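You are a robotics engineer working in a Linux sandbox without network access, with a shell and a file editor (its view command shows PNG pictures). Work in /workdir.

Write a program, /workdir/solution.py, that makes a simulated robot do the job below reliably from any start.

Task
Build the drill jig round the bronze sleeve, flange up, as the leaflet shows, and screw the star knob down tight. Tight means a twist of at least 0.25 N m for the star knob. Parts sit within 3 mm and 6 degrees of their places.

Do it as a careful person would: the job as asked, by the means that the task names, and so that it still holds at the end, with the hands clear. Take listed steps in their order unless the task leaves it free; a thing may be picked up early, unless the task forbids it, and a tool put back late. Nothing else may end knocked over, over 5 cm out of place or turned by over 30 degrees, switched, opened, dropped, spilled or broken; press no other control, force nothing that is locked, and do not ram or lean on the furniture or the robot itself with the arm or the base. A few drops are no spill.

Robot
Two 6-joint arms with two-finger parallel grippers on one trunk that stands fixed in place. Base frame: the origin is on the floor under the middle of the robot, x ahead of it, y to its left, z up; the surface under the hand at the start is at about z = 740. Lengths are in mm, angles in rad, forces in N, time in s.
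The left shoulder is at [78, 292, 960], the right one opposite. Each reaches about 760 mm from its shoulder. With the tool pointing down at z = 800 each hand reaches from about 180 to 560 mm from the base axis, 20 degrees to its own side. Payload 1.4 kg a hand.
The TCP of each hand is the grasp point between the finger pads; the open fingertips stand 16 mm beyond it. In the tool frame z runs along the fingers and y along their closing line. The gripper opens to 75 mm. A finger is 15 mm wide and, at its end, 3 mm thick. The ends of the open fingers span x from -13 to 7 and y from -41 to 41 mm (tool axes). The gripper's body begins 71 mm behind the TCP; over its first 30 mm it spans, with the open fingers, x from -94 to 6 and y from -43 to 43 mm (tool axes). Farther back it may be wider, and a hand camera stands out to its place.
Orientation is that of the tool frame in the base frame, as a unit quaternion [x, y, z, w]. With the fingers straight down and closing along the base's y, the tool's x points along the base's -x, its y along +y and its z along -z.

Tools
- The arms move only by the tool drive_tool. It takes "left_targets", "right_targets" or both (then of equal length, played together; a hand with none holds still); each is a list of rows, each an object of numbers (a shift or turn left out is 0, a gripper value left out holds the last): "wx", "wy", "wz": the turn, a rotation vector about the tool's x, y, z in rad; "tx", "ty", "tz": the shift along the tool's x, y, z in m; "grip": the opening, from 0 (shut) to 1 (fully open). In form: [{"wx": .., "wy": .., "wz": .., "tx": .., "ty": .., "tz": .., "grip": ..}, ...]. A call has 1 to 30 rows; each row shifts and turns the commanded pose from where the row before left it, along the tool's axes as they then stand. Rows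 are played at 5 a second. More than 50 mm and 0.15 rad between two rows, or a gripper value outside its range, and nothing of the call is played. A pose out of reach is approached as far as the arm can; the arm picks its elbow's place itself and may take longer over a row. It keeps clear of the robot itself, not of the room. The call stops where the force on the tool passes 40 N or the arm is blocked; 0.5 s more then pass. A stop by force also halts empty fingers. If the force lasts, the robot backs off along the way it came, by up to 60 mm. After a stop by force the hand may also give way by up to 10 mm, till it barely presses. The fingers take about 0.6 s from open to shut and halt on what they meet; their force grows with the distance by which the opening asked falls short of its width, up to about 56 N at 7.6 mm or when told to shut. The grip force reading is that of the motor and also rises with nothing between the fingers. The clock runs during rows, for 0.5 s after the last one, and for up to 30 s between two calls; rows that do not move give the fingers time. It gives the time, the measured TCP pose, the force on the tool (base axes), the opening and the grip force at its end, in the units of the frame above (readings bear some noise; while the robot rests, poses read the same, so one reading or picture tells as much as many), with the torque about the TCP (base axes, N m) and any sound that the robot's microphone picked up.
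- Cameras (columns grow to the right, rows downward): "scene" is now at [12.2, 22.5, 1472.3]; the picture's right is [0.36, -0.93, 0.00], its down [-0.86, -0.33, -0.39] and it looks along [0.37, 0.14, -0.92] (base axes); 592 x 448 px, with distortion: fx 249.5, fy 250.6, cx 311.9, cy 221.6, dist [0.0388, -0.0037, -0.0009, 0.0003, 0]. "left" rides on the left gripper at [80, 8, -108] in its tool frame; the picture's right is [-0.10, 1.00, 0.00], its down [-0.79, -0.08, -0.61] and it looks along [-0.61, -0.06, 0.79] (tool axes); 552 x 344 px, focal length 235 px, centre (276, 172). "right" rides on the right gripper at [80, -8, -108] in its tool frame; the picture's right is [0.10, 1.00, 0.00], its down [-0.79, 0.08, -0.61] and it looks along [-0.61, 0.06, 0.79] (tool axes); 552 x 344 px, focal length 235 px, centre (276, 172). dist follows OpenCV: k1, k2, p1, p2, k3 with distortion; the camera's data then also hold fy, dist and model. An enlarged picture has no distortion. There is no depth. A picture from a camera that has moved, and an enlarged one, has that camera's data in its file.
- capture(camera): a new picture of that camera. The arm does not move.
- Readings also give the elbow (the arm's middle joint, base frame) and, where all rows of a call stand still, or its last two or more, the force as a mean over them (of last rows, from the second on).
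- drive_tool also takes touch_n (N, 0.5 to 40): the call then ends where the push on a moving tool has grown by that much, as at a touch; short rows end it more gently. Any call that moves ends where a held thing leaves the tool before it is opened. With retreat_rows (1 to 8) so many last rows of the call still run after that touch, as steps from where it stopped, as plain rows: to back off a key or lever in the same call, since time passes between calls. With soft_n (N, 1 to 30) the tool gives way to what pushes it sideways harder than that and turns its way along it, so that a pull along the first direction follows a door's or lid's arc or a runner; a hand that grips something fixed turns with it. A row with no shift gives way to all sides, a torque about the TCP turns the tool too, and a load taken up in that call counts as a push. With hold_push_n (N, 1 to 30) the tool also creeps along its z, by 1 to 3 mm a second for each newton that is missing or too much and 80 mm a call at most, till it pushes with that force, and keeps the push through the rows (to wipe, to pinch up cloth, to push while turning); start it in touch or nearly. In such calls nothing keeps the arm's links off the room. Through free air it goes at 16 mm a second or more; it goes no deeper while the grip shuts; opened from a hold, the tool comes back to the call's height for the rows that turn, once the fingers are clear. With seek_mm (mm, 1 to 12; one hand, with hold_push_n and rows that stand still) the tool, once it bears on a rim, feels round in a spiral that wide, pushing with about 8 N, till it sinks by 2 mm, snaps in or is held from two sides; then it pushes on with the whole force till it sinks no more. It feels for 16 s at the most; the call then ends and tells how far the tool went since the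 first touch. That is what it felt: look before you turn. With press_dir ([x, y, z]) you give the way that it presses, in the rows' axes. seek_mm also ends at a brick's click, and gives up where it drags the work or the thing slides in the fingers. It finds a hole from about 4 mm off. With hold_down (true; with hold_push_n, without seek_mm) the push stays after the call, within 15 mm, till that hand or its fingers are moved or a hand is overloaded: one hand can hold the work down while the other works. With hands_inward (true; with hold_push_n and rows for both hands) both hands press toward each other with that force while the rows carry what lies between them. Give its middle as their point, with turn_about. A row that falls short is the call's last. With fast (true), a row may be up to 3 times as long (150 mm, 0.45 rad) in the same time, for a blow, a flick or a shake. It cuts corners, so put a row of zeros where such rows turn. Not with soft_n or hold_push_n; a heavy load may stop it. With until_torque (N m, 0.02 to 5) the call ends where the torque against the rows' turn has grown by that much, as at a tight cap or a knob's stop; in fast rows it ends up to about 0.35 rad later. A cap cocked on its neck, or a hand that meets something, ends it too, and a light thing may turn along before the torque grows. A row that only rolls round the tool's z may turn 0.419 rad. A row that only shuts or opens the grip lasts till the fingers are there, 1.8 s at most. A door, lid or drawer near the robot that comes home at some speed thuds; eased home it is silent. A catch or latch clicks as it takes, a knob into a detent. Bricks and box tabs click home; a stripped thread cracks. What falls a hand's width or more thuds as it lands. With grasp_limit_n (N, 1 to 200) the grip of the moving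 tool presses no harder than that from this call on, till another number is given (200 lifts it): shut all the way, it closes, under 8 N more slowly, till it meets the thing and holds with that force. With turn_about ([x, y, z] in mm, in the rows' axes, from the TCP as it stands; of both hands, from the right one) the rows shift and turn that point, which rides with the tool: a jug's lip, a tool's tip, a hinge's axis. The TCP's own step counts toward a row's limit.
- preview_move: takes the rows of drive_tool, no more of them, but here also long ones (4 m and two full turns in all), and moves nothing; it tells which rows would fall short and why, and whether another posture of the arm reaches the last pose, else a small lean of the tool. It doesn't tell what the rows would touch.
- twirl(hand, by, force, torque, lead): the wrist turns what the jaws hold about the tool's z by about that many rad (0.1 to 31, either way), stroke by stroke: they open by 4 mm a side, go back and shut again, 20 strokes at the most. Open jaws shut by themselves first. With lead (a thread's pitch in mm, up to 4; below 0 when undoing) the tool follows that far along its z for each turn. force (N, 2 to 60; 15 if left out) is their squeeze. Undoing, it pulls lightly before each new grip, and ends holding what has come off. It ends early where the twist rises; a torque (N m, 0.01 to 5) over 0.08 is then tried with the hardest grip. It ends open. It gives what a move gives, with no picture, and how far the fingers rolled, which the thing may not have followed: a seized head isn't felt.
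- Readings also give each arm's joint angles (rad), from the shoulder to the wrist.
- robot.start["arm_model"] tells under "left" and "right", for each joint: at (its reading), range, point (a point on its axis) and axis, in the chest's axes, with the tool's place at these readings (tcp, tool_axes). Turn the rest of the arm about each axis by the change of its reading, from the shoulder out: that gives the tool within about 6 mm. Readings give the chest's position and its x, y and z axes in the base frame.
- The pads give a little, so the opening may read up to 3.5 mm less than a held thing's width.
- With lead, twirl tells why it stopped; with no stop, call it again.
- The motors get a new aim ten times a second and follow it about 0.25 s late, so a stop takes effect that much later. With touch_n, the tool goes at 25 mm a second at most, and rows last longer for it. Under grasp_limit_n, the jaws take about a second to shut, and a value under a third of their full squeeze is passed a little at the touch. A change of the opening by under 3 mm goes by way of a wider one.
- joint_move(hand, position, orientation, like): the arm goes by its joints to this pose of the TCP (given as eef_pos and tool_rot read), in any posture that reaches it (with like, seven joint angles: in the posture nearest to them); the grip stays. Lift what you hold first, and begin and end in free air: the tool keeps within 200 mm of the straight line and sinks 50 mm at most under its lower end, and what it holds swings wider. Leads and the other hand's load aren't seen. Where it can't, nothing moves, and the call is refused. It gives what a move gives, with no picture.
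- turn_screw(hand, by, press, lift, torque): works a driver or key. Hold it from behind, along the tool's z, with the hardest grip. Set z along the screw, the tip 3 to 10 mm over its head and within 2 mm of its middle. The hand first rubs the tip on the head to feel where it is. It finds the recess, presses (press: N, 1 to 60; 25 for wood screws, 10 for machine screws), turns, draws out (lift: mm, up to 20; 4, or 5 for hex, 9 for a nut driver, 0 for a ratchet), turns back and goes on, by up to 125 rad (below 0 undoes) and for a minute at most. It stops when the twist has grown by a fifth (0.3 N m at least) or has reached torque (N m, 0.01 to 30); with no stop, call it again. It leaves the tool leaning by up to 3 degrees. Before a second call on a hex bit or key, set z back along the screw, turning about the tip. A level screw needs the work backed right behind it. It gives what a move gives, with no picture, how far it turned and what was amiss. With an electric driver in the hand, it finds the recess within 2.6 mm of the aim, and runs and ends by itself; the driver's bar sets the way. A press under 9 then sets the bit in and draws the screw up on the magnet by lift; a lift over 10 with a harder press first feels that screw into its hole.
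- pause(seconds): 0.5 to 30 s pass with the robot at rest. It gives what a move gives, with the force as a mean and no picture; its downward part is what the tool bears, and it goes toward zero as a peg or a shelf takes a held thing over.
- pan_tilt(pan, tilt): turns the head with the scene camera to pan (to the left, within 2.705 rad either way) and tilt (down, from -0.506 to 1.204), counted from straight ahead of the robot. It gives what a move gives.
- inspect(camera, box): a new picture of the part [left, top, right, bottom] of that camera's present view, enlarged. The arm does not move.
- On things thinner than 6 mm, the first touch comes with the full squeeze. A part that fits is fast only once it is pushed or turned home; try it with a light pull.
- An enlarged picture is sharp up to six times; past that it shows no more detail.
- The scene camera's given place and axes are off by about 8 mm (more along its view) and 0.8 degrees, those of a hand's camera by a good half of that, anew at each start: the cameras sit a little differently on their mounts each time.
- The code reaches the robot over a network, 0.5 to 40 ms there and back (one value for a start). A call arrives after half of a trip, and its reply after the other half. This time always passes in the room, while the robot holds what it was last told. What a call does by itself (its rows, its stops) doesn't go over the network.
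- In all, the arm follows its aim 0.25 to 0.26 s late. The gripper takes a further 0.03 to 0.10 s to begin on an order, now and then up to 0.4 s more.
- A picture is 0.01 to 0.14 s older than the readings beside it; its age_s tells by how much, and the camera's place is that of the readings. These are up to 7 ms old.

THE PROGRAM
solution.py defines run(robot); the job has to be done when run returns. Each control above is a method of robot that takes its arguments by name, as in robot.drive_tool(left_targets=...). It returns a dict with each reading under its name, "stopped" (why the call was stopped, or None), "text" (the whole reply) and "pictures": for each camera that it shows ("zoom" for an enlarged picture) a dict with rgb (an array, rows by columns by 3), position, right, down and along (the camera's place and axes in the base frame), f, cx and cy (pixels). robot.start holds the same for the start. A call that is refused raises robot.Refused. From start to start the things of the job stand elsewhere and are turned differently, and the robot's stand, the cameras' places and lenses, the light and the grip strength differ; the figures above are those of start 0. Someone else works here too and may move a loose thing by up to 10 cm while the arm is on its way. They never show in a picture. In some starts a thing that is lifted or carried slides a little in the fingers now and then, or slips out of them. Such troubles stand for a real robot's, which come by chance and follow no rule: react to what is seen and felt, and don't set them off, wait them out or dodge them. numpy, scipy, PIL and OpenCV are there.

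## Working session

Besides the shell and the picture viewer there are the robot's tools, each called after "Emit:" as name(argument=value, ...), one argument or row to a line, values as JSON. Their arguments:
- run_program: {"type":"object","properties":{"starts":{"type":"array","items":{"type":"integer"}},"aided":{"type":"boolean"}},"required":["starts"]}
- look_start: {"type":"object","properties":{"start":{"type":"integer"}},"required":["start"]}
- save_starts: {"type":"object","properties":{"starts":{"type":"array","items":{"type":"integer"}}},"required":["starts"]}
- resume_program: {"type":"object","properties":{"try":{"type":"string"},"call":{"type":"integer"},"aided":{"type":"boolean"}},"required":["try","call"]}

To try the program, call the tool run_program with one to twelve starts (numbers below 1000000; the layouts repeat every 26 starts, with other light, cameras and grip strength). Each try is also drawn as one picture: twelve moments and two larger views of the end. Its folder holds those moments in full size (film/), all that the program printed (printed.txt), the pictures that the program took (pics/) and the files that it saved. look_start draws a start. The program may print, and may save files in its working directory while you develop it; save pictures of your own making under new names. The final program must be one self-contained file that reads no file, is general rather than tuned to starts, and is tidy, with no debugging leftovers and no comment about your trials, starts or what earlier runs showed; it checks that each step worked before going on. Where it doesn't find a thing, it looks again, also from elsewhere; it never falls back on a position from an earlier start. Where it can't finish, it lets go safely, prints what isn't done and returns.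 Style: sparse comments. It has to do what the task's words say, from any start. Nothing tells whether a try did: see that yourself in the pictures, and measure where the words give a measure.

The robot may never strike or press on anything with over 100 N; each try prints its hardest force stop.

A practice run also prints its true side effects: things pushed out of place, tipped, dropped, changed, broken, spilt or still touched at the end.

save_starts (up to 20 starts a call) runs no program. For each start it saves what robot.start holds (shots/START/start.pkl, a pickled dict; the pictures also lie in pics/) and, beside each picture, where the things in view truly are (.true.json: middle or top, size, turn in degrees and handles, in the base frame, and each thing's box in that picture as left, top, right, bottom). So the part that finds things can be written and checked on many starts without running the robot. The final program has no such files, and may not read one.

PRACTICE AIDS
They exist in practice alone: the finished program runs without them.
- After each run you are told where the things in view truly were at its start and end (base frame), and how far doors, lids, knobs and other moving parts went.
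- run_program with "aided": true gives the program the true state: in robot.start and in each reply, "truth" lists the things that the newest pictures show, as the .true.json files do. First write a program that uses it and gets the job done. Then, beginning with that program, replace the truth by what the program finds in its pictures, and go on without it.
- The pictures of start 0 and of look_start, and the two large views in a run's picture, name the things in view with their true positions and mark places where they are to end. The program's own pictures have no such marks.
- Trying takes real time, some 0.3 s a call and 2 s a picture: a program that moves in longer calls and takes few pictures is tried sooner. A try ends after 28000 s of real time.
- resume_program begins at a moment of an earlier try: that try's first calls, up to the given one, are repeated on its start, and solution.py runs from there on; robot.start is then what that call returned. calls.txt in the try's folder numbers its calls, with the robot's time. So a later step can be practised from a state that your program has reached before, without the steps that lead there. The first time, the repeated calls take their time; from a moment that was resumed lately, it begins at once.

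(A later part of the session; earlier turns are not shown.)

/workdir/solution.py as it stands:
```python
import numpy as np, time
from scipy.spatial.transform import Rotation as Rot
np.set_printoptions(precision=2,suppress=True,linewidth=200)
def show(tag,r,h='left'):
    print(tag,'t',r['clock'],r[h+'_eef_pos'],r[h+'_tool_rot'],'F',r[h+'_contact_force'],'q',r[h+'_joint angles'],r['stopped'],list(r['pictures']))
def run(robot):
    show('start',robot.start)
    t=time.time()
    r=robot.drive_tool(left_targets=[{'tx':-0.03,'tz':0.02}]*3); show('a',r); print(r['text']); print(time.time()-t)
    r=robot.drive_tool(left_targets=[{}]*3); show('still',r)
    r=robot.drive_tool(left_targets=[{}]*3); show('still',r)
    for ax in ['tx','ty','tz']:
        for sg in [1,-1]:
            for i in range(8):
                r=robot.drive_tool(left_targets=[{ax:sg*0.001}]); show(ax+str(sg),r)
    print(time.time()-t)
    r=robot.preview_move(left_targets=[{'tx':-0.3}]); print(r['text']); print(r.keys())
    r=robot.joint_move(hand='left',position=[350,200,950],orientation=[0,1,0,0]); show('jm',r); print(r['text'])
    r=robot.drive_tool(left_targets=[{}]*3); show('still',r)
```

```bash
cd /workdir; d=$(ls -d runs/* | tail -1); cat $d/printed.txt; head $d/calls.txt; ls $d/pics | wc -l
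```

```text
start t 0.0 [277.3, 186.7, 1010.5] [0.001, 1.0, -0.004, 0.003] F [-0.3, 0.5, 0.1] q [0.407, 0.045, 0.0, 1.656, 1.431, 1.566, 0.405] None ['scene', 'right', 'left']
a t 1.2 [361.0, 186.9, 950.6] [-0.001, 1.0, -0.002, 0.0] F [-7.0, 2.3, -1.4] q [0.314, 0.353, 0.0, 1.525, 1.264, 1.567, 0.316] None []
clock: 1.2
left_eef_pos: [361.0, 186.9, 950.6]
left_tool_rot: [-0.001, 1.0, -0.002, 0.0]
left_contact_force: [-7.0, 2.3, -1.4]
left_torque: [0.04, 0.03, 0.0]
left_gripper_width: 74.8
left_finger_force: 0.0
left_joint angles: [0.314, 0.353, 0.0, 1.525, 1.264, 1.567, 0.316]
left_elbow: [168.5, 265.1, 1209.1]
right_eef_pos: [280.1, -433.5, 963.3]
right_tool_rot: [0.002, 1.0, -0.001, -0.003]
right_contact_force: [0.0, -0.5, -0.2]
right_torque: [0.0, -0.01, 0.01]
right_gripper_width: 75.1
right_finger_force: 0.1
right_joint angles: [-0.464, 0.098, 0.0, 1.791, 1.258, 1.576, -0.463]
right_elbow: [103.2, -317.3, 1225.2]
left joints allow a turn about the tool's z of: [2.443, -1.745]
chest position: [0.1, 0.1, 959.8]
chest axes: [[1.0, 0.0, 0.0], [0.0, 1.0, 0.0], [0.0, 0.0, 1.0]]
head pan, tilt: [0.368, 1.168]
0.4740569591522217
still t 2.3 [361.2, 187.3, 950.7] [-0.001, 1.0, -0.002, 0.0] F [-3.3, 0.8, -0.9] q [0.314, 0.353, 0.0, 1.524, 1.264, 1.567, 0.316] None []
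still t 3.4 [361.3, 187.3, 950.7] [-0.001, 1.0, -0.002, 0.0] F [-3.4, 0.6, -1.6] q [0.314, 0.353, 0.0, 1.524, 1.264, 1.567, 0.316] None []
tx1 t 4.2 [361.8, 187.1, 951.1] [-0.001, 1.0, -0.002, 0.001] F [-3.8, 0.9, -1.9] q [0.314, 0.353, 0.0, 1.522, 1.264, 1.567, 0.316] None []
tx1 t 4.9 [361.8, 186.9, 951.2] [-0.001, 1.0, -0.003, 0.001] F [1.1, -1.4, 0.2] q [0.314, 0.353, 0.0, 1.524, 1.262, 1.567, 0.316] None []
tx1 t 5.6 [361.8, 186.9, 951.1] [-0.001, 1.0, -0.003, 0.001] F [-2.3, -0.8, -1.5] q [0.314, 0.353, 0.0, 1.522, 1.264, 1.567, 0.316] None []
tx1 t 6.3 [361.7, 186.6, 951.2] [0.0, 1.0, -0.003, 0.001] F [0.2, -1.2, 0.4] q [0.316, 0.353, 0.0, 1.522, 1.264, 1.567, 0.316] None []
tx1 t 7.1 [361.2, 185.8, 951.4] [0.001, 1.0, -0.003, 0.001] F [2.0, 0.0, 0.2] q [0.318, 0.353, 0.0, 1.524, 1.264, 1.567, 0.316] None []
tx1 t 7.8 [361.5, 185.9, 951.2] [0.001, 1.0, -0.003, 0.002] F [2.1, -0.5, 2.1] q [0.318, 0.353, 0.0, 1.524, 1.262, 1.567, 0.316] None []
tx1 t 8.5 [361.4, 185.9, 951.3] [0.001, 1.0, -0.003, 0.001] F [1.1, -1.4, 2.0] q [0.318, 0.353, 0.0, 1.524, 1.262, 1.567, 0.316] None []
tx1 t 9.2 [359.4, 186.7, 949.8] [0.001, 1.0, -0.001, -0.003] F [2.4, -0.7, 0.2] q [0.318, 0.351, 0.0, 1.531, 1.262, 1.567, 0.316] None []
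tx-1 t 10.0 [359.3, 187.0, 949.7] [0.0, 1.0, -0.001, -0.004] F [-0.9, 0.0, -0.8] q [0.316, 0.353, 0.0, 1.531, 1.264, 1.567, 0.316] None []
tx-1 t 10.7 [359.7, 187.5, 949.5] [-0.001, 1.0, -0.001, -0.002] F [0.3, -0.2, -0.4] q [0.314, 0.353, 0.0, 1.531, 1.262, 1.567, 0.316] None []
tx-1 t 11.4 [359.4, 187.2, 949.5] [0.0, 1.0, -0.001, -0.002] F [-3.5, 0.8, -1.5] q [0.316, 0.353, 0.0, 1.531, 1.264, 1.567, 0.316] None []
tx-1 t 12.1 [360.1, 187.6, 949.5] [-0.001, 1.0, -0.001, -0.002] F [-0.8, 0.0, 0.6] q [0.314, 0.353, 0.0, 1.531, 1.262, 1.567, 0.316] None []
tx-1 t 12.9 [360.5, 187.6, 950.1] [-0.001, 1.0, -0.002, -0.002] F [-3.6, 1.5, -0.6] q [0.314, 0.353, 0.0, 1.527, 1.262, 1.567, 0.316] None []
tx-1 t 13.6 [362.9, 187.0, 951.8] [-0.001, 1.0, -0.003, 0.003] F [-3.6, -0.4, 0.3] q [0.314, 0.354, 0.0, 1.518, 1.262, 1.567, 0.316] None []
tx-1 t 14.3 [364.6, 186.3, 951.6] [-0.001, 1.0, -0.004, 0.003] F [-4.5, 1.1, -0.7] q [0.314, 0.36, 0.0, 1.51, 1.264, 1.567, 0.316] None []
tx-1 t 15.0 [365.4, 186.0, 951.5] [-0.001, 1.0, -0.004, 0.003] F [-3.9, 0.9, -0.7] q [0.314, 0.361, 0.0, 1.506, 1.264, 1.567, 0.316] None []
ty1 t 15.8 [365.6, 186.3, 951.5] [-0.001, 1.0, -0.004, 0.004] F [-3.1, 1.0, -1.4] q [0.312, 0.361, 0.0, 1.506, 1.264, 1.567, 0.314] None []
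ty1 t 16.5 [366.0, 187.3, 951.8] [-0.001, 1.0, -0.004, 0.003] F [-3.5, 0.5, -1.1] q [0.309, 0.361, 0.0, 1.506, 1.264, 1.567, 0.311] None []
ty1 t 17.2 [366.2, 187.7, 951.9] [-0.001, 1.0, -0.004, 0.004] F [-1.5, 0.2, -1.1] q [0.309, 0.361, 0.0, 1.506, 1.264, 1.567, 0.309] None []
ty1 t 17.9 [366.7, 189.9, 951.8] [-0.001, 1.0, -0.004, 0.004] F [-0.8, 0.0, 0.1] q [0.302, 0.361, 0.0, 1.506, 1.264, 1.567, 0.304] None []
ty1 t 18.7 [367.2, 190.4, 951.8] [0.0, 1.0, -0.004, 0.004] F [-1.9, -1.2, -0.1] q [0.3, 0.361, 0.0, 1.506, 1.262, 1.567, 0.3] None []
ty1 t 19.4 [367.2, 190.5, 951.8] [0.0, 1.0, -0.004, 0.004] F [-0.5, -0.3, -0.6] q [0.3, 0.361, 0.0, 1.506, 1.262, 1.567, 0.3] None []
ty1 t 20.1 [367.4, 192.3, 951.6] [0.0, 1.0, -0.004, 0.004] F [-1.2, -0.4, 0.2] q [0.297, 0.361, 0.0, 1.506, 1.264, 1.567, 0.297] None []
ty1 t 20.9 [367.8, 192.6, 951.7] [-0.001, 1.0, -0.004, 0.004] F [0.2, -0.5, -0.2] q [0.295, 0.361, 0.0, 1.506, 1.262, 1.567, 0.295] None []
ty-1 t 21.6 [367.8, 192.6, 951.7] [-0.001, 1.0, -0.004, 0.004] F [0.4, -0.9, 0.6] q [0.295, 0.361, 0.0, 1.506, 1.262, 1.567, 0.295] None []
ty-1 t 22.3 [367.7, 192.3, 951.7] [0.0, 1.0, -0.004, 0.004] F [0.2, -0.2, 0.1] q [0.295, 0.361, 0.0, 1.506, 1.262, 1.567, 0.295] None []
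ty-1 t 23.0 [367.3, 191.5, 951.8] [0.001, 1.0, -0.004, 0.005] F [2.0, -0.2, 0.7] q [0.298, 0.361, 0.0, 1.506, 1.262, 1.567, 0.297] None []
ty-1 t 23.8 [367.1, 191.1, 951.7] [0.001, 1.0, -0.004, 0.004] F [-1.2, 0.4, -0.5] q [0.298, 0.361, 0.0, 1.506, 1.262, 1.567, 0.297] None []
ty-1 t 24.5 [367.1, 190.9, 951.6] [0.002, 1.0, -0.004, 0.004] F [-0.5, 1.1, 0.2] q [0.3, 0.361, 0.0, 1.506, 1.262, 1.567, 0.297] None []
ty-1 t 25.2 [367.0, 190.2, 951.8] [0.002, 1.0, -0.004, 0.004] F [-1.2, 1.1, -1.1] q [0.302, 0.363, 0.0, 1.506, 1.264, 1.567, 0.298] None []
ty-1 t 25.9 [366.9, 189.4, 951.7] [0.003, 1.0, -0.003, 0.004] F [-1.9, 1.2, 0.1] q [0.304, 0.363, 0.0, 1.506, 1.264, 1.567, 0.298] None []
ty-1 t 26.6 [367.1, 188.5, 952.3] [0.003, 1.0, -0.003, 0.005] F [-2.9, 1.5, -0.8] q [0.307, 0.363, 0.0, 1.503, 1.264, 1.567, 0.3] None []
tz1 t 27.4 [367.2, 187.9, 952.3] [0.003, 1.0, -0.003, 0.006] F [-3.0, 1.7, -0.8] q [0.309, 0.363, 0.0, 1.503, 1.262, 1.567, 0.302] None []
tz1 t 28.1 [367.4, 187.9, 952.3] [0.003, 1.0, -0.004, 0.006] F [-0.1, 0.0, 0.1] q [0.307, 0.363, 0.0, 1.503, 1.262, 1.567, 0.302] None []
tz1 t 28.8 [367.3, 187.9, 952.2] [0.003, 1.0, -0.003, 0.006] F [-1.0, 0.7, 0.1] q [0.307, 0.363, 0.0, 1.503, 1.262, 1.567, 0.302] None []
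tz1 t 29.6 [367.7, 187.7, 952.0] [0.003, 1.0, -0.004, 0.007] F [-0.1, 0.0, 0.4] q [0.309, 0.363, 0.0, 1.503, 1.26, 1.567, 0.302] None []
tz1 t 30.3 [367.5, 187.9, 951.8] [0.003, 1.0, -0.004, 0.006] F [0.5, 0.4, 0.3] q [0.307, 0.363, 0.0, 1.504, 1.26, 1.567, 0.302] None []
tz1 t 31.0 [367.2, 187.9, 950.0] [0.003, 1.0, -0.003, 0.006] F [0.8, -0.6, 0.2] q [0.307, 0.363, 0.0, 1.511, 1.253, 1.567, 0.302] None []
tz1 t 31.7 [367.2, 187.8, 949.6] [0.003, 1.0, -0.003, 0.005] F [-0.8, 0.3, 0.7] q [0.309, 0.365, 0.0, 1.511, 1.255, 1.567, 0.302] None []
tz1 t 32.5 [368.3, 187.4, 949.5] [0.003, 1.0, -0.005, 0.008] F [-0.4, 0.3, 1.3] q [0.309, 0.365, 0.0, 1.511, 1.248, 1.567, 0.302] None []
tz-1 t 33.2 [368.2, 187.4, 949.5] [0.003, 1.0, -0.005, 0.007] F [0.5, 0.6, 1.4] q [0.309, 0.365, 0.0, 1.511, 1.25, 1.567, 0.302] None []
tz-1 t 33.9 [368.1, 187.4, 949.6] [0.003, 1.0, -0.005, 0.007] F [0.2, -0.4, 0.9] q [0.309, 0.365, 0.0, 1.511, 1.25, 1.567, 0.302] None []
tz-1 t 34.6 [368.0, 187.4, 949.6] [0.003, 1.0, -0.005, 0.007] F [-2.0, 1.1, 0.5] q [0.309, 0.365, 0.0, 1.511, 1.25, 1.567, 0.302] None []
tz-1 t 35.4 [368.1, 187.4, 949.5] [0.003, 1.0, -0.005, 0.007] F [-1.3, 0.9, 0.7] q [0.309, 0.365, 0.0, 1.511, 1.25, 1.567, 0.302] None []
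tz-1 t 36.1 [368.0, 187.4, 949.6] [0.003, 1.0, -0.005, 0.007] F [-1.3, -0.1, 0.4] q [0.309, 0.365, 0.0, 1.511, 1.25, 1.567, 0.302] None []
tz-1 t 36.8 [367.9, 187.5, 949.7] [0.003, 1.0, -0.005, 0.007] F [-2.3, 1.7, -1.0] q [0.309, 0.365, 0.0, 1.511, 1.251, 1.567, 0.302] None []
tz-1 t 37.5 [367.8, 187.5, 949.4] [0.003, 1.0, -0.004, 0.006] F [-2.6, 1.1, -1.8] q [0.309, 0.365, 0.0, 1.511, 1.251, 1.567, 0.302] None []
tz-1 t 38.3 [367.9, 187.7, 950.8] [0.003, 1.0, -0.004, 0.006] F [-3.2, 1.4, -1.1] q [0.307, 0.365, 0.0, 1.506, 1.255, 1.567, 0.302] None []
17.517485857009888
left hand would fall short: row 1 (row 1: joint 4 at its end (1 is at the shoulder); short by 200.0 mm and 0.0 rad; no clear posture reaches the last pose from here)
dict_keys(['stopped', 'text', 'left hand would fall short', 'pictures'])
jm t 39.1 [350.2, 198.4, 947.6] [0.001, 1.0, 0.0, -0.006] F [4.6, -1.7, 1.4] q [0.295, 0.311, 0.0, 1.595, 1.248, 1.567, 0.293] None []
clock: 39.1
left_eef_pos: [350.2, 198.4, 947.6]
left_tool_rot: [0.001, 1.0, 0.0, -0.006]
left_contact_force: [4.6, -1.7, 1.4]
left_torque: [0.03, 0.07, 0.08]
left_gripper_width: 74.8
left_finger_force: 0.1
left_joint angles: [0.295, 0.311, 0.0, 1.595, 1.248, 1.567, 0.293]
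left_elbow: [157.7, 269.9, 1210.4]
right_eef_pos: [280.0, -433.6, 963.3]
right_tool_rot: [0.002, 1.0, -0.001, -0.003]
right_contact_force: [0.2, 0.9, -0.3]
right_torque: [0.01, 0.0, 0.02]
right_gripper_width: 75.1
right_finger_force: 0.0
right_joint angles: [-0.466, 0.098, 0.0, 1.791, 1.258, 1.576, -0.463]
right_elbow: [104.2, -320.9, 1222.6]
chest position: [0.1, 0.1, 959.8]
chest axes: [[1.0, 0.0, 0.0], [0.0, 1.0, 0.0], [0.0, 0.0, 1.0]]
head pan, tilt: [0.368, 1.168]
still t 40.2 [350.0, 198.4, 947.5] [0.001, 1.0, 0.0, -0.006] F [3.5, -1.6, 0.4] q [0.295, 0.312, 0.0, 1.595, 1.248, 1.567, 0.293] None []
1 1.2 s drive_tool
2 2.3 s drive_tool
3 3.4 s drive_tool
4 4.2 s drive_tool
5 4.9 s drive_tool
6 5.6 s drive_tool
7 6.3 s drive_tool
8 7.1 s drive_tool
9 7.8 s drive_tool
10 8.5 s drive_tool
6
```

```bash
mkdir -p /workdir/dev; cd /workdir/dev; cat > kin.py <<'E'
import numpy as np
from scipy.spatial.transform import Rotation as Rot

UP = np.array([0.0, 0.0, 1.0])
SIDE = {"left": 1.0, "right": -1.0}
UPPER, FORE, FORE_BEND = 264.0, 252.24, 0.2402
WRIST, HAND, HAND_OFF = 73.9, 166.9, 44.0
Q_LOW = np.array([-2.5, -1.53, 0.30, -1.535, -1.5, -2.059])
Q_HIGH = np.array([2.5, 2.05, 3.05, 1.535, 1.5, 2.059])


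def rot(v):
    return Rot.from_rotvec(v).as_matrix()


def rotvec(R):
    return Rot.from_matrix(R).as_rotvec()


def rx(a):
    c, s = np.cos(a), np.sin(a)
    return np.array([[1, 0, 0], [0, c, -s], [0, s, c]])


def ry(a):
    c, s = np.cos(a), np.sin(a)
    return np.array([[c, 0, s], [0, 1, 0], [-s, 0, c]])


def rz(a):
    c, s = np.cos(a), np.sin(a)
    return np.array([[c, -s, 0], [s, c, 0], [0, 0, 1]])


def pose(R=None, p=(0, 0, 0)):
    T = np.eye(4)
    if R is not None:
        T[:3, :3] = R
    T[:3, 3] = p
    return T


def inv(T):
    return pose(T[:3, :3].T, -T[:3, :3].T @ T[:3, 3])


def apply(T, P):
    return np.asarray(P, float) @ T[:3, :3].T + T[:3, 3]


def unit(v):
    return v / np.linalg.norm(v)


def wrap(a, period=2 * np.pi):
    return (a + period / 2) % period - period / 2


def tool_axes(yaw, lean=0.0):
    """Fingers down, camera behind them as seen along yaw, tips leaning forward."""
    return rz(yaw) @ ry(np.pi - lean)


def chain(hand, q):
    """Points and axes of the six joints, and the tool's pose."""
    R = rz(q[0])
    y = R[:, 1]
    p0 = np.array([60.0, 300.0 * SIDE[hand], 960.0])
    p1 = p0 + 20 * R[:, 0]
    p2 = p1 + UPPER * (R @ ry(q[1]))[:, 2]
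    p3 = p2 + FORE * (R @ ry(q[1] + q[2] - FORE_BEND))[:, 2]
    R = R @ ry(q[1] + q[2] + q[3])
    p4 = p3 + WRIST * R[:, 2]
    x = R[:, 0]
    R = R @ rx(q[4]) @ rz(q[5])
    T = pose(R, p4 + HAND * R[:, 2] + HAND_OFF * R[:, 0])
    return np.array([p0, p1, p2, p3, p4, p4]), np.array([UP, y, y, y, x, R[:, 2]]), T


def fk(hand, q):
    return chain(hand, q)[2]


def jacobian(hand, q):
    P, A, T = chain(hand, q)
    return np.vstack([np.cross(A, T[:3, 3] - P).T, A.T])


def ik(hand, T):
    R = T[:3, :3]
    w = T[:3, 3] - HAND * R[:, 2] - HAND_OFF * R[:, 0] - [60.0, 300.0 * SIDE[hand], 960.0]
    yaw = np.arctan2(w[1], w[0])
    L = rz(-yaw) @ R
    pitch = np.arctan2(L[0, 2], L[2, 2]) % (2 * np.pi)
    side = -np.arcsin(np.clip(L[1, 2], -1, 1))
    roll = np.arctan2(L[1, 0], L[1, 1])
    r = np.hypot(w[0], w[1]) - 20 - WRIST * np.sin(pitch)
    z = w[2] - WRIST * np.cos(pitch)
    c = (r * r + z * z - UPPER ** 2 - FORE ** 2) / (2 * UPPER * FORE)
    if abs(c) > 1:
        return None
    bend = np.arccos(c)
    q1 = np.arctan2(r, z) - np.arctan2(FORE * np.sin(bend), UPPER + FORE * c)
    q2 = bend + FORE_BEND
    return np.array([yaw, q1, q2, pitch - q1 - q2, side, roll])
E
python3 - <<'E'
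import pickle,sys
from kin import *
from scipy.optimize import least_squares
import kin
np.set_printoptions(precision=3,suppress=True,linewidth=200)
D=[]
for s in range(13):
    st=pickle.load(open(f'../shots/{s}/start.pkl','rb'))
    for h in SIDE:
        m=st['arm_model'][h]; a=m['at']; sg=-SIDE[h]
        q=np.array([sg*a[0],a[1],a[3],a[4],sg*(a[5]-np.pi/2),sg*a[6]])
        D.append((h,q,np.array(m['tcp'])+[0,0,960],np.array(m['tool_axes']).T))
        if s<2:
            T=fk(h,q); print(T[:3,3]-D[-1][2], rotvec(T[:3,:3].T@D[-1][3]), ik(h,T)-q)
    c=st['pictures']
    out=[]
    for h in SIDE:
        T=pose(Rot.from_quat(st[h+'_tool_rot']).as_matrix(),st[h+'_eef_pos'])
        C=pose(np.array([c[h]['right'],c[h]['down'],c[h]['along']]).T,c[h]['position'])
        X=inv(T)@C; out+= [X[:3,3],X[:3,2],c[h]['f'],c[h]['rgb'].shape]
    print(s,*out,c['scene']['f'],c['scene']['rgb'].shape)
def f(x):
    kin.UPPER,kin.FORE,kin.FORE_BEND,kin.HAND,kin.HAND_OFF=x
    return np.concatenate([fk(h,q)[:3,3]-p for h,q,p,R in D])
r=least_squares(f,[264,252.24,.2402,166.9,44]); print(r.x,np.abs(r.fun).max())
E
```

```text
[ 0.012  0.01  -0.461] [ 0. -0.  0.] [ 0. -0.  0. -0.  0.  0.]
[ 0.011 -0.012 -0.494] [ 0.  0. -0.] [ 0. -0.  0. -0.  0.  0.]
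0 [  78.665    6.876 -108.533] [-0.609 -0.06   0.791] 234.7 (344, 552, 3) [  80.122   -7.436 -108.207] [-0.608  0.06   0.791] 234.7 (344, 552, 3) 249.5 (448, 592, 3)
[-0.027 -0.073 -0.543] [-0.  0. -0.] [ 0. -0.  0. -0.  0.  0.]
[-0.006 -0.006 -0.506] [0. 0. 0.] [ 0. -0. -0.  0.  0.  0.]
1 [  78.682    7.293 -108.364] [-0.609 -0.058  0.791] 234.7 (344, 552, 3) [  80.252   -7.995 -108.224] [-0.609  0.06   0.791] 234.7 (344, 552, 3) 265.1 (448, 592, 3)
2 [  80.733    8.554 -107.925] [-0.61  -0.059  0.79 ] 234.7 (344, 552, 3) [  79.308   -7.808 -108.161] [-0.609  0.06   0.791] 234.7 (344, 552, 3) 253.7 (448, 592, 3)
3 [  80.72     9.304 -108.432] [-0.611 -0.061  0.789] 234.7 (344, 552, 3) [  79.618   -7.944 -108.226] [-0.611  0.059  0.789] 234.7 (344, 552, 3) 306.0 (448, 592, 3)
4 [  80.09     6.401 -108.596] [-0.609 -0.06   0.791] 234.7 (344, 552, 3) [  79.868   -7.51  -108.416] [-0.61   0.058  0.79 ] 234.7 (344, 552, 3) 272.8 (448, 592, 3)
5 [  79.596    6.425 -108.267] [-0.61  -0.061  0.79 ] 234.7 (344, 552, 3) [  80.236   -7.526 -108.293] [-0.611  0.058  0.79 ] 234.7 (344, 552, 3) 228.2 (448, 592, 3)
6 [  80.363    8.949 -108.156] [-0.61  -0.059  0.79 ] 234.7 (344, 552, 3) [  79.667   -8.021 -107.987] [-0.61   0.061  0.79 ] 234.7 (344, 552, 3) 227.3 (448, 592, 3)
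7 [  80.967    6.829 -108.494] [-0.609 -0.06   0.791] 234.7 (344, 552, 3) [  79.797   -7.386 -108.612] [-0.608  0.058  0.791] 234.7 (344, 552, 3) 242.5 (448, 592, 3)
8 [  80.685    7.322 -108.452] [-0.609 -0.06   0.791] 234.7 (344, 552, 3) [  79.446   -7.71  -108.105] [-0.609  0.061  0.791] 234.7 (344, 552, 3) 222.4 (448, 592, 3)
9 [  78.669    7.707 -108.085] [-0.609 -0.061  0.791] 234.7 (344, 552, 3) [  80.634   -7.918 -108.344] [-0.61   0.059  0.79 ] 234.7 (344, 552, 3) 234.7 (448, 592, 3)
10 [  79.123    8.228 -108.227] [-0.611 -0.059  0.789] 234.7 (344, 552, 3) [  79.936   -8.021 -108.421] [-0.611  0.06   0.79 ] 234.7 (344, 552, 3) 233.9 (448, 592, 3)
11 [  79.422    7.09  -108.441] [-0.608 -0.06   0.792] 234.7 (344, 552, 3) [  80.146   -7.758 -108.275] [-0.609  0.06   0.791] 234.7 (344, 552, 3) 224.0 (448, 592, 3)
12 [  78.769    7.902 -108.519] [-0.609 -0.06   0.791] 234.7 (344, 552, 3) [  80.129   -8.173 -108.573] [-0.609  0.06   0.791] 234.7 (344, 552, 3) 268.2 (448, 592, 3)
[264.035 252.218   0.24  166.432  43.981] 0.07922449435824319
```

```bash
cd /workdir/dev; sed -i 's/73.9, 166.9, 44.0/73.9, 166.4, 44.0/' kin.py
cat > exp_base.py <<'E'
import pickle
np.set_printoptions(precision=2,suppress=True,linewidth=200)
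LOG=[]
class Arm:
    def __init__(s,robot,hand):
        s.robot,s.hand=robot,hand; s.r=robot.start; s.cmd=s.read()
    def read(s):
        return pose(Rot.from_quat(s.r[s.hand+'_tool_rot']).as_matrix(),s.r[s.hand+'_eef_pos'])
    def rows(s,Ts,grip=None,**kw):
        rows=[]
        for T in Ts:
            D=inv(s.cmd)@T; w=rotvec(D[:3,:3]); t=D[:3,3]/1000
            row=dict(zip(('wx','wy','wz','tx','ty','tz'),map(float,[*w,*t])))
            if grip is not None: row['grip']=grip
            rows.append(row); s.cmd=T
        for i in range(0,len(rows),30):
            s.r=s.robot.drive_tool(**{s.hand+'_targets':rows[i:i+30]},**kw)
            if s.r['stopped']: print('STOP',s.r['stopped'])
        return s.r
    def line(s,T,step=30,turn=0.12,grip=None,**kw):
        A=s.cmd; w=rotvec(A[:3,:3].T@T[:3,:3]); d=T[:3,3]-A[:3,3]
        n=int(max(1,np.ceil(np.linalg.norm(d)/step),np.ceil(np.linalg.norm(w)/turn)))
        return s.rows([pose(A[:3,:3]@rot(w*k/n),A[:3,3]+d*k/n) for k in range(1,n+1)],grip,**kw)
    def snap(s,tag,box=None,cam=None):
        cam=cam or s.hand
        r=s.robot.capture(camera=cam) if box is None else s.robot.inspect(camera=cam,box=[float(b) for b in box])
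        p=list(r['pictures'].values())[0]
        LOG.append(dict(tag=tag,cam=cam,pic=dict(p),read={k:v for k,v in s.r.items() if k not in('pictures','text')},cmd=s.cmd,truth=r.get('truth')))
        return p
def proj(p,P):
    d=np.asarray(P)-p['position']; z=d@p['along']
    return np.array([p['cx']+p['f']*(d@p['right'])/z,p['cy']+p['f']*(d@p['down'])/z]),z
def zoom_at(arm,tag,p,P,half):
    (u,v),z=proj(p,P); h=half*p['f']/z; w=h*552/344
    u=np.clip(u,w,552-w); v=np.clip(v,h,344-h)
    return arm.snap(tag,[u-w,v-h,u+w,v+h])
def things(robot):
    T={}
    for t in robot.start['truth'] if isinstance(robot.start['truth'],list) else robot.start['truth']['things']:
        T.setdefault(t['name'],[]).append(t)
    return T
def save(): pickle.dump(LOG,open('log.pkl','wb'))
E
cat > e1.py <<'E'
def run(robot):
    print(str(robot.start['truth'])[:300])
    T=things(robot)
    L,R=Arm(robot,'left'),Arm(robot,'right')
    def view(arm,tag,P,yaw,lean,dist,half):
        Rm=tool_axes(yaw,lean); s=SIDE[arm.hand]
        cam=np.array([80,8*s,-108.3]); al=unit(np.array([-0.70,-0.06*s,0.71]))
        al=unit(np.array([-0.50,-0.05*s,0.86]))
        G=pose(Rm,np.array(P)-Rm@(cam+al*dist))
        q=ik(arm.hand,G); print(tag,G[:3,3],q)
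        if q is None: return
        H=arm.cmd.copy(); H[2,3]=max(H[2,3],930); arm.line(H)
        H=G.copy(); H[2,3]=max(H[2,3],930); arm.line(H); arm.line(G)
        p=arm.snap(tag); zoom_at(arm,tag,p,P,half)
    b=T['jig base'][0]['centre']
    view(L,'base',b,-0.5,0,260,110)
    view(L,'base',b,0.8,0,260,110)
    view(L,'base',b,-1.4,0.3,260,110)
    view(L,'sleeve',T['bronze sleeve'][0]['centre'],0,0.1,200,60)
    view(L,'plate',T['bush plate'][0]['centre'],0,0.1,200,80)
    view(L,'ring',T['rest ring'][0]['centre'],-0.5,0.2,180,40)
    L.line(pose(tool_axes(0,0),[300,300,960]))
    view(R,'collar',T['clamping collar'][0]['centre'],0.6,0.2,170,35)
    view(R,'bush',T['drill bush'][0]['centre'],0.3,0.2,170,30)
    view(R,'bush',T['drill bush'][0]['centre'],0.3,0.5,170,30)
    view(R,'pillar',T['guide pillar'][0]['centre'],0.3,0.5,220,70)
    view(R,'knob',np.array(T['star knob'][0]['centre'])+[0,0,10],-1.2,0.1,260,40)
    R.line(pose(R.cmd[:3,:3],R.cmd[:3,3]+[0,0,80]))
    R.line(pose(tool_axes(1.57,0.8),[300,-30,960]))
    L.line(pose(tool_axes(0,0),[300,130,960]))
    R.snap('grip'); L.snap('fingers')
    for g in (0.6,0.3,0.0):
        L.rows([L.cmd],grip=g); L.snap('fingers')
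    R.snap('grip')
    save()
E
cat kin.py exp_base.py e1.py > ../solution.py
```

```text
(no output)
```

Emit:
run_program(
  starts=[0],
  aided=true,
)

```text
start 0: the program ran to its end; ended at 59 s after 63 calls; force stops 0; side effects: none; picture: runs/005_start0/film.png
truly, at the start (base frame, mm): jig base middle [319.0, 145.0, 814.0], turned -171.0 degrees; rest ring middle [464.0, 63.0, 746.0], turned 159.0 degrees; bronze sleeve middle [504.0, 238.0, 771.0], turned -69.0 degrees; guide pillar middle [529.0, -174.0, 796.0], turned -92.0 degrees; drill bush middle [327.0, -195.0, 752.0], turned -138.0 degrees; guide pillar middle [526.0, -230.0, 796.0], turned -92.0 degrees; drill bush middle [402.0, 7.0, 752.0], turned 160.0 degrees; bush plate middle [433.0, 356.0, 746.0], turned -41.0 degrees; clamping collar middle [368.0, -50.0, 753.0], turned -83.0 degrees; star knob middle [600.0, -243.0, 753.0], turned 175.0 degrees; pillar holder middle [525.0, -258.0, 750.0], turned -92.0 degrees
truly, at the end (base frame, mm): jig base middle [319.0, 145.0, 814.0], turned -171.0 degrees; rest ring middle [464.0, 63.0, 746.0], turned 159.0 degrees; bronze sleeve middle [504.0, 238.0, 771.0], turned -69.0 degrees; guide pillar middle [529.0, -174.0, 796.0], turned -92.0 degrees; drill bush middle [327.0, -195.0, 752.0], turned -138.0 degrees; guide pillar middle [526.0, -230.0, 796.0], turned -92.0 degrees; drill bush middle [402.0, 7.0, 752.0], turned 160.0 degrees; bush plate middle [433.0, 356.0, 746.0], turned -41.0 degrees; clamping collar middle [457.0, -31.0, 753.0], turned -82.0 degrees; star knob middle [600.0, -243.0, 753.0], turned 175.0 degrees; pillar holder middle [525.0, -258.0, 750.0], turned -92.0 degrees
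[{'name': 'jig base', 'centre': [319.0, 145.0, 814.0], 'size': [160.0, 90.0, 148.0], 'yaw': -171.0, 'tilt': 0, 'foot_top_z': [740.0, 888.0]}, {'name': 'rest ring', 'centre': [464.0, 63.0, 746.0], 'size': [42.0, 42.0, 12.0], 'yaw': 159.0, 'tilt': 0, 'foot_top_z': [740.0, 752.0]}, {'name': 'bronze sle
base [277.09 173.65 930.19] [-0.52  0.11  1.91  1.12 -0.   -0.02]
base [280.18 112.28 930.19] [-0.56  0.11  1.91  1.12 -0.   -1.36]
base [309.94 227.25 910.07] [-0.26 -0.06  2.14  0.93  0.27  1.12]
sleeve [477.28 240.04 833.03] [-0.13  0.75  1.36  0.93 -0.01 -0.13]
plate [406.28 358.04 808.03] [0.15 0.55 1.83 0.67 0.02 0.15]
ring [447.37  73.26 790.12] [-0.53  0.83  1.41  0.71 -0.01 -0.03]
collar [357.67 -57.71 789.65] [0.68 0.61 1.8  0.53 0.02 0.08]
bush [ 314.86 -199.32  788.65] [0.37 0.28 2.33 0.33 0.01 0.07]
bush [ 305.06 -202.35  783.21] [ 0.39  0.09  2.69 -0.13  0.04  0.08]
pillar [ 466.98 -196.37  853.06] [ 0.24  0.39  1.91  0.34 -0.03 -0.05]
knob [ 572.87 -187.17  873.56] None
```

```bash
cd /workdir; cat > dev/mont.py <<'E'
import sys,glob
from PIL import Image,ImageDraw
def mont(fs,out,cols=3,scale=1.0):
    ims=[Image.open(f).convert('RGB') if isinstance(f,str) else Image.fromarray(f) for f in fs]
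    ims=[i.resize((int(i.width*scale),int(i.height*scale)),Image.LANCZOS) if scale!=1 else i for i in ims]
    w=max(i.width for i in ims);h=max(i.height for i in ims)
    W=Image.new('RGB',(w*min(cols,len(ims)),h*((len(ims)+cols-1)//cols)))
    for k,i in enumerate(ims):
        W.paste(i,((k%cols)*w,(k//cols)*h))
        ImageDraw.Draw(W).text(((k%cols)*w+3,(k//cols)*h+3),fs[k].split('/')[-1][:-4] if isinstance(fs[k],str) else str(k),fill=(255,255,0))
    W.save(out)
if __name__=='__main__':
    mont(sys.argv[3:],'/workdir/pics/a.png',int(sys.argv[1]),float(sys.argv[2]))
E
d=$(ls -d runs/* | tail -1); ls $d; python3 dev/mont.py 3 1 $d/pics/*zoom.png; cp pics/a.png pics/b.png; python3 dev/mont.py 3 1 $(ls $d/pics/*.png | tail -6)
```

```text
calls.txt
film
film.png
log.pkl
pics
printed.txt
solution.py
```

View /workdir/pics/b.png

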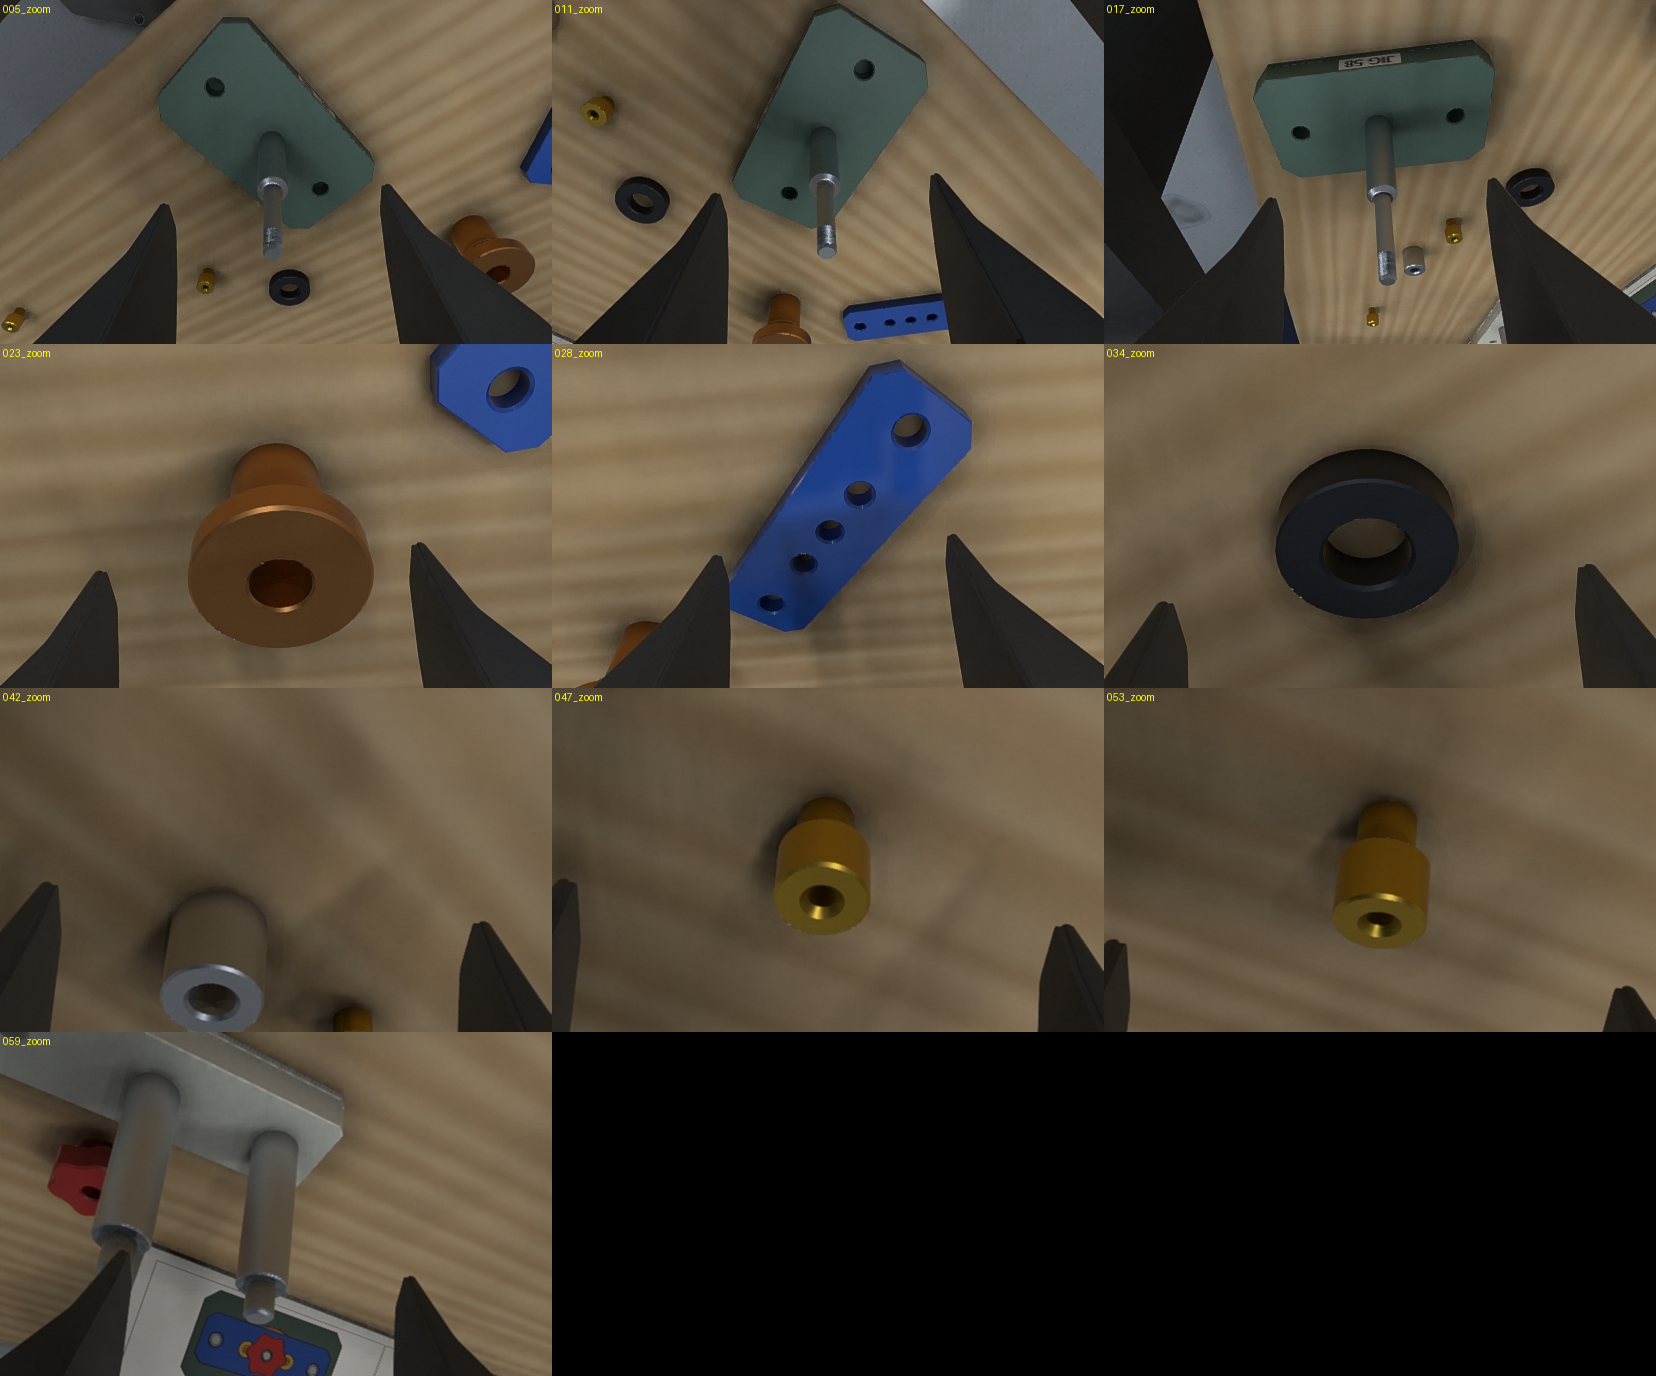

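View /workdir/pics/a.png

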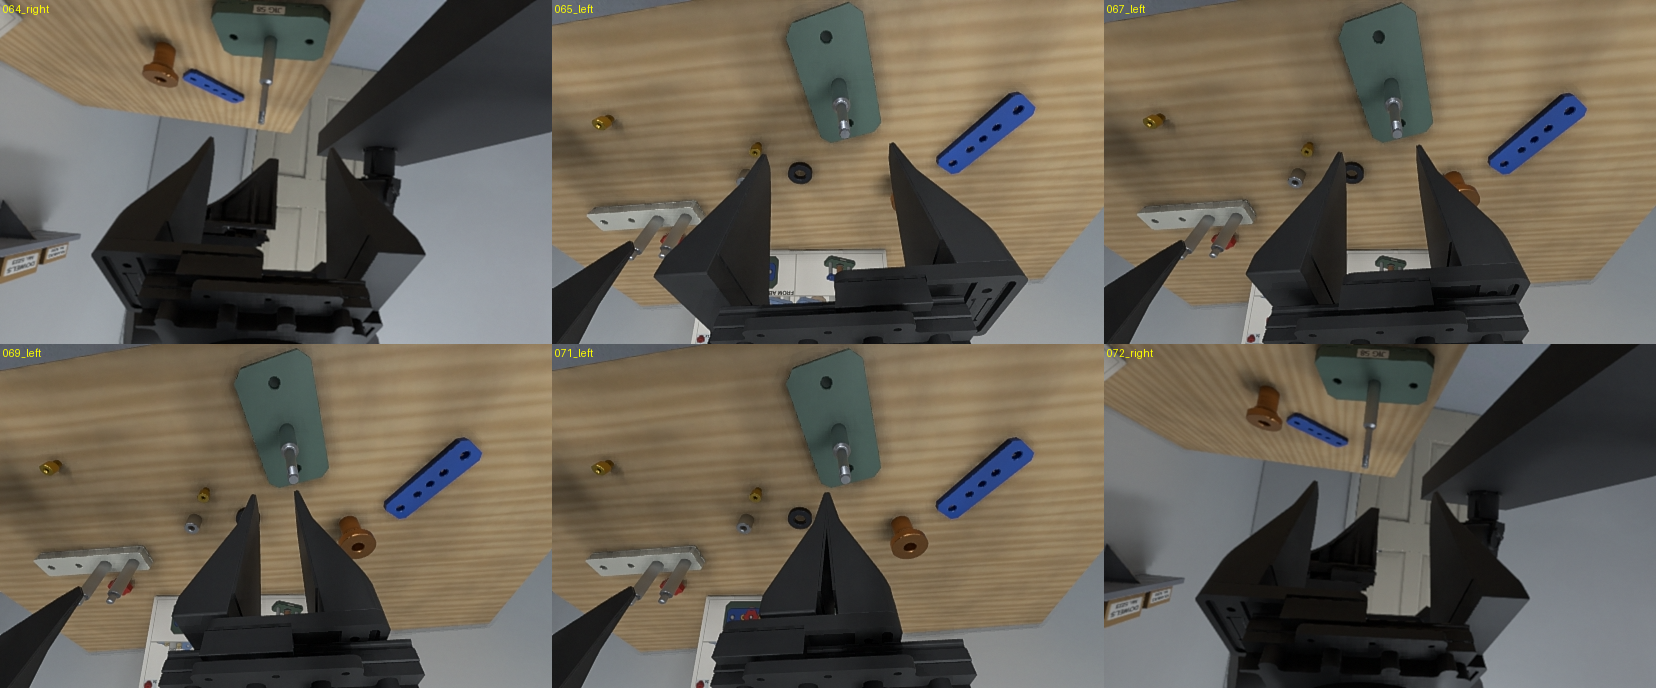

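```bash
cd /workdir/dev; cat > e2.py <<'E'
def run(robot):
    L,R=Arm(robot,'left'),Arm(robot,'right')
    def jm(a,T):
        print(ik(a.hand,T))
        try:
            a.r=robot.joint_move(hand=a.hand,position=list(T[:3,3]),orientation=list(Rot.from_matrix(T[:3,:3]).as_quat())); a.cmd=T
        except robot.Refused as e: print('refused',e)
    robot.pan_tilt(pan=0.0,tilt=0.9)
    def sc(tag):
        p=L.snap(tag,cam='scene'); c=apply(L.read(),[-10,0,-80]); (u,v),z=proj(p,c); h=130*p['f']/z
        L.snap(tag,[u-h*1.32,v-h,u+h*1.32,v+h],cam='scene')
    P=np.array([400,0,1080.]); c=np.array([39,0,1496.])
    d=unit(P+[0,80,0]-c); z=unit(np.array([0,-1,0])-d*(d@[0,-1,0]))
    for y in (d,-d):
        jm(L,pose(np.array([np.cross(y,z),y,z]).T,P)); sc('side')
    jm(L,pose(np.array([d,np.cross(z,d),z]).T,P)); sc('front')
    L.rows([L.cmd],grip=0.3); sc('front')
    save()
E
cat kin.py exp_base.py e2.py > ../solution.py
```

```text
(no output)
```

Emit:
run_program(
  starts=[0],
)

```text
start 0: the program ran to its end; ended at 5 s after 13 calls; force stops 0; side effects: none; picture: runs/006_start0/film.png
truly, at the start (base frame, mm): jig base middle [319.0, 145.0, 814.0], turned -171.0 degrees; rest ring middle [464.0, 63.0, 746.0], turned 159.0 degrees; bronze sleeve middle [504.0, 238.0, 771.0], turned -69.0 degrees; guide pillar middle [529.0, -174.0, 796.0], turned -92.0 degrees; drill bush middle [327.0, -195.0, 752.0], turned -138.0 degrees; guide pillar middle [526.0, -230.0, 796.0], turned -92.0 degrees; drill bush middle [402.0, 7.0, 752.0], turned 160.0 degrees; bush plate middle [433.0, 356.0, 746.0], turned -41.0 degrees; clamping collar middle [368.0, -50.0, 753.0], turned -83.0 degrees; star knob middle [600.0, -243.0, 753.0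], turned 175.0 degrees; pillar holder middle [525.0, -258.0, 750.0], turned -92.0 degrees
truly, at the end (base frame, mm): jig base middle [319.0, 145.0, 814.0], turned -171.0 degrees; rest ring middle [464.0, 63.0, 746.0], turned 159.0 degrees; bronze sleeve middle [504.0, 238.0, 771.0], turned -69.0 degrees; guide pillar middle [529.0, -174.0, 796.0], turned -92.0 degrees; drill bush middle [327.0, -195.0, 752.0], turned -138.0 degrees; guide pillar middle [526.0, -230.0, 796.0], turned -92.0 degrees; drill bush middle [402.0, 7.0, 752.0], turned 160.0 degrees; bush plate middle [433.0, 356.0, 746.0], turned -41.0 degrees; clamping collar middle [368.0, -50.0, 753.0], turned -83.0 degrees; star knob middle [600.0, -243.0, 753.0], turned 175.0 degrees; pillar holder middle [525.0, -258.0, 750.0], turned -92.0 degrees
[-0.36  0.19  1.92 -0.3   1.1  -0.63]
[-0.44  0.07  2.32 -0.61  1.03  2.47]
refused it found no way there; nothing moved
[-0.45 -0.02  2.14 -0.34  1.02  0.9 ]
```

```bash
cd /workdir; d=$(ls -d runs/* | tail -1); cat > dev/t.py <<'E'
import pickle,sys,cv2
from kin import *
from mont import mont
L=pickle.load(open(sys.argv[1]+'/log.pkl','rb'))
out=[]
for e in L:
    p=e['pic']
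    if 'dist' in p: continue
    T=pose(Rot.from_quat(e['read']['left_tool_rot']).as_matrix(),e['read']['left_eef_pos'])
    a=np.arange(-130,130,0.3); z=np.arange(-260,40,0.3)
    A,Z=np.meshgrid(a,z,indexing='ij')
    P=np.stack([A,0*A,Z],-1) if e['tag']=='side' else np.stack([0*A-20,A,Z],-1)
    d=apply(T,P)-p['position']; w=d@p['along']
    im=cv2.remap(p['rgb'],(p['cx']+p['f']*(d@p['right'])/w).astype('f4'),(p['cy']+p['f']*(d@p['down'])/w).astype('f4'),1)
    im=(255*(im/255.)**0.6).astype('u1')
    for k in range(-120,130,20):
        y=int((k+130)/.3); cv2.line(im,(0,y),(2000,y),(0,255,0) if k==0 else (90,140,200),1); cv2.putText(im,str(k),(0,y),0,.5,(255,255,0))
    for k in range(-260,40,20):
        y=int((k+260)/.3); cv2.line(im,(y,0),(y,2000),(0,255,0) if k==0 else (90,140,200),1); cv2.putText(im,str(k),(y,15),0,.5,(255,255,0))
    out.append(im)
mont(out,'/workdir/pics/a.png',2,0.8)
E
cd dev; python3 t.py ../$d
```

```text
(no output)
```

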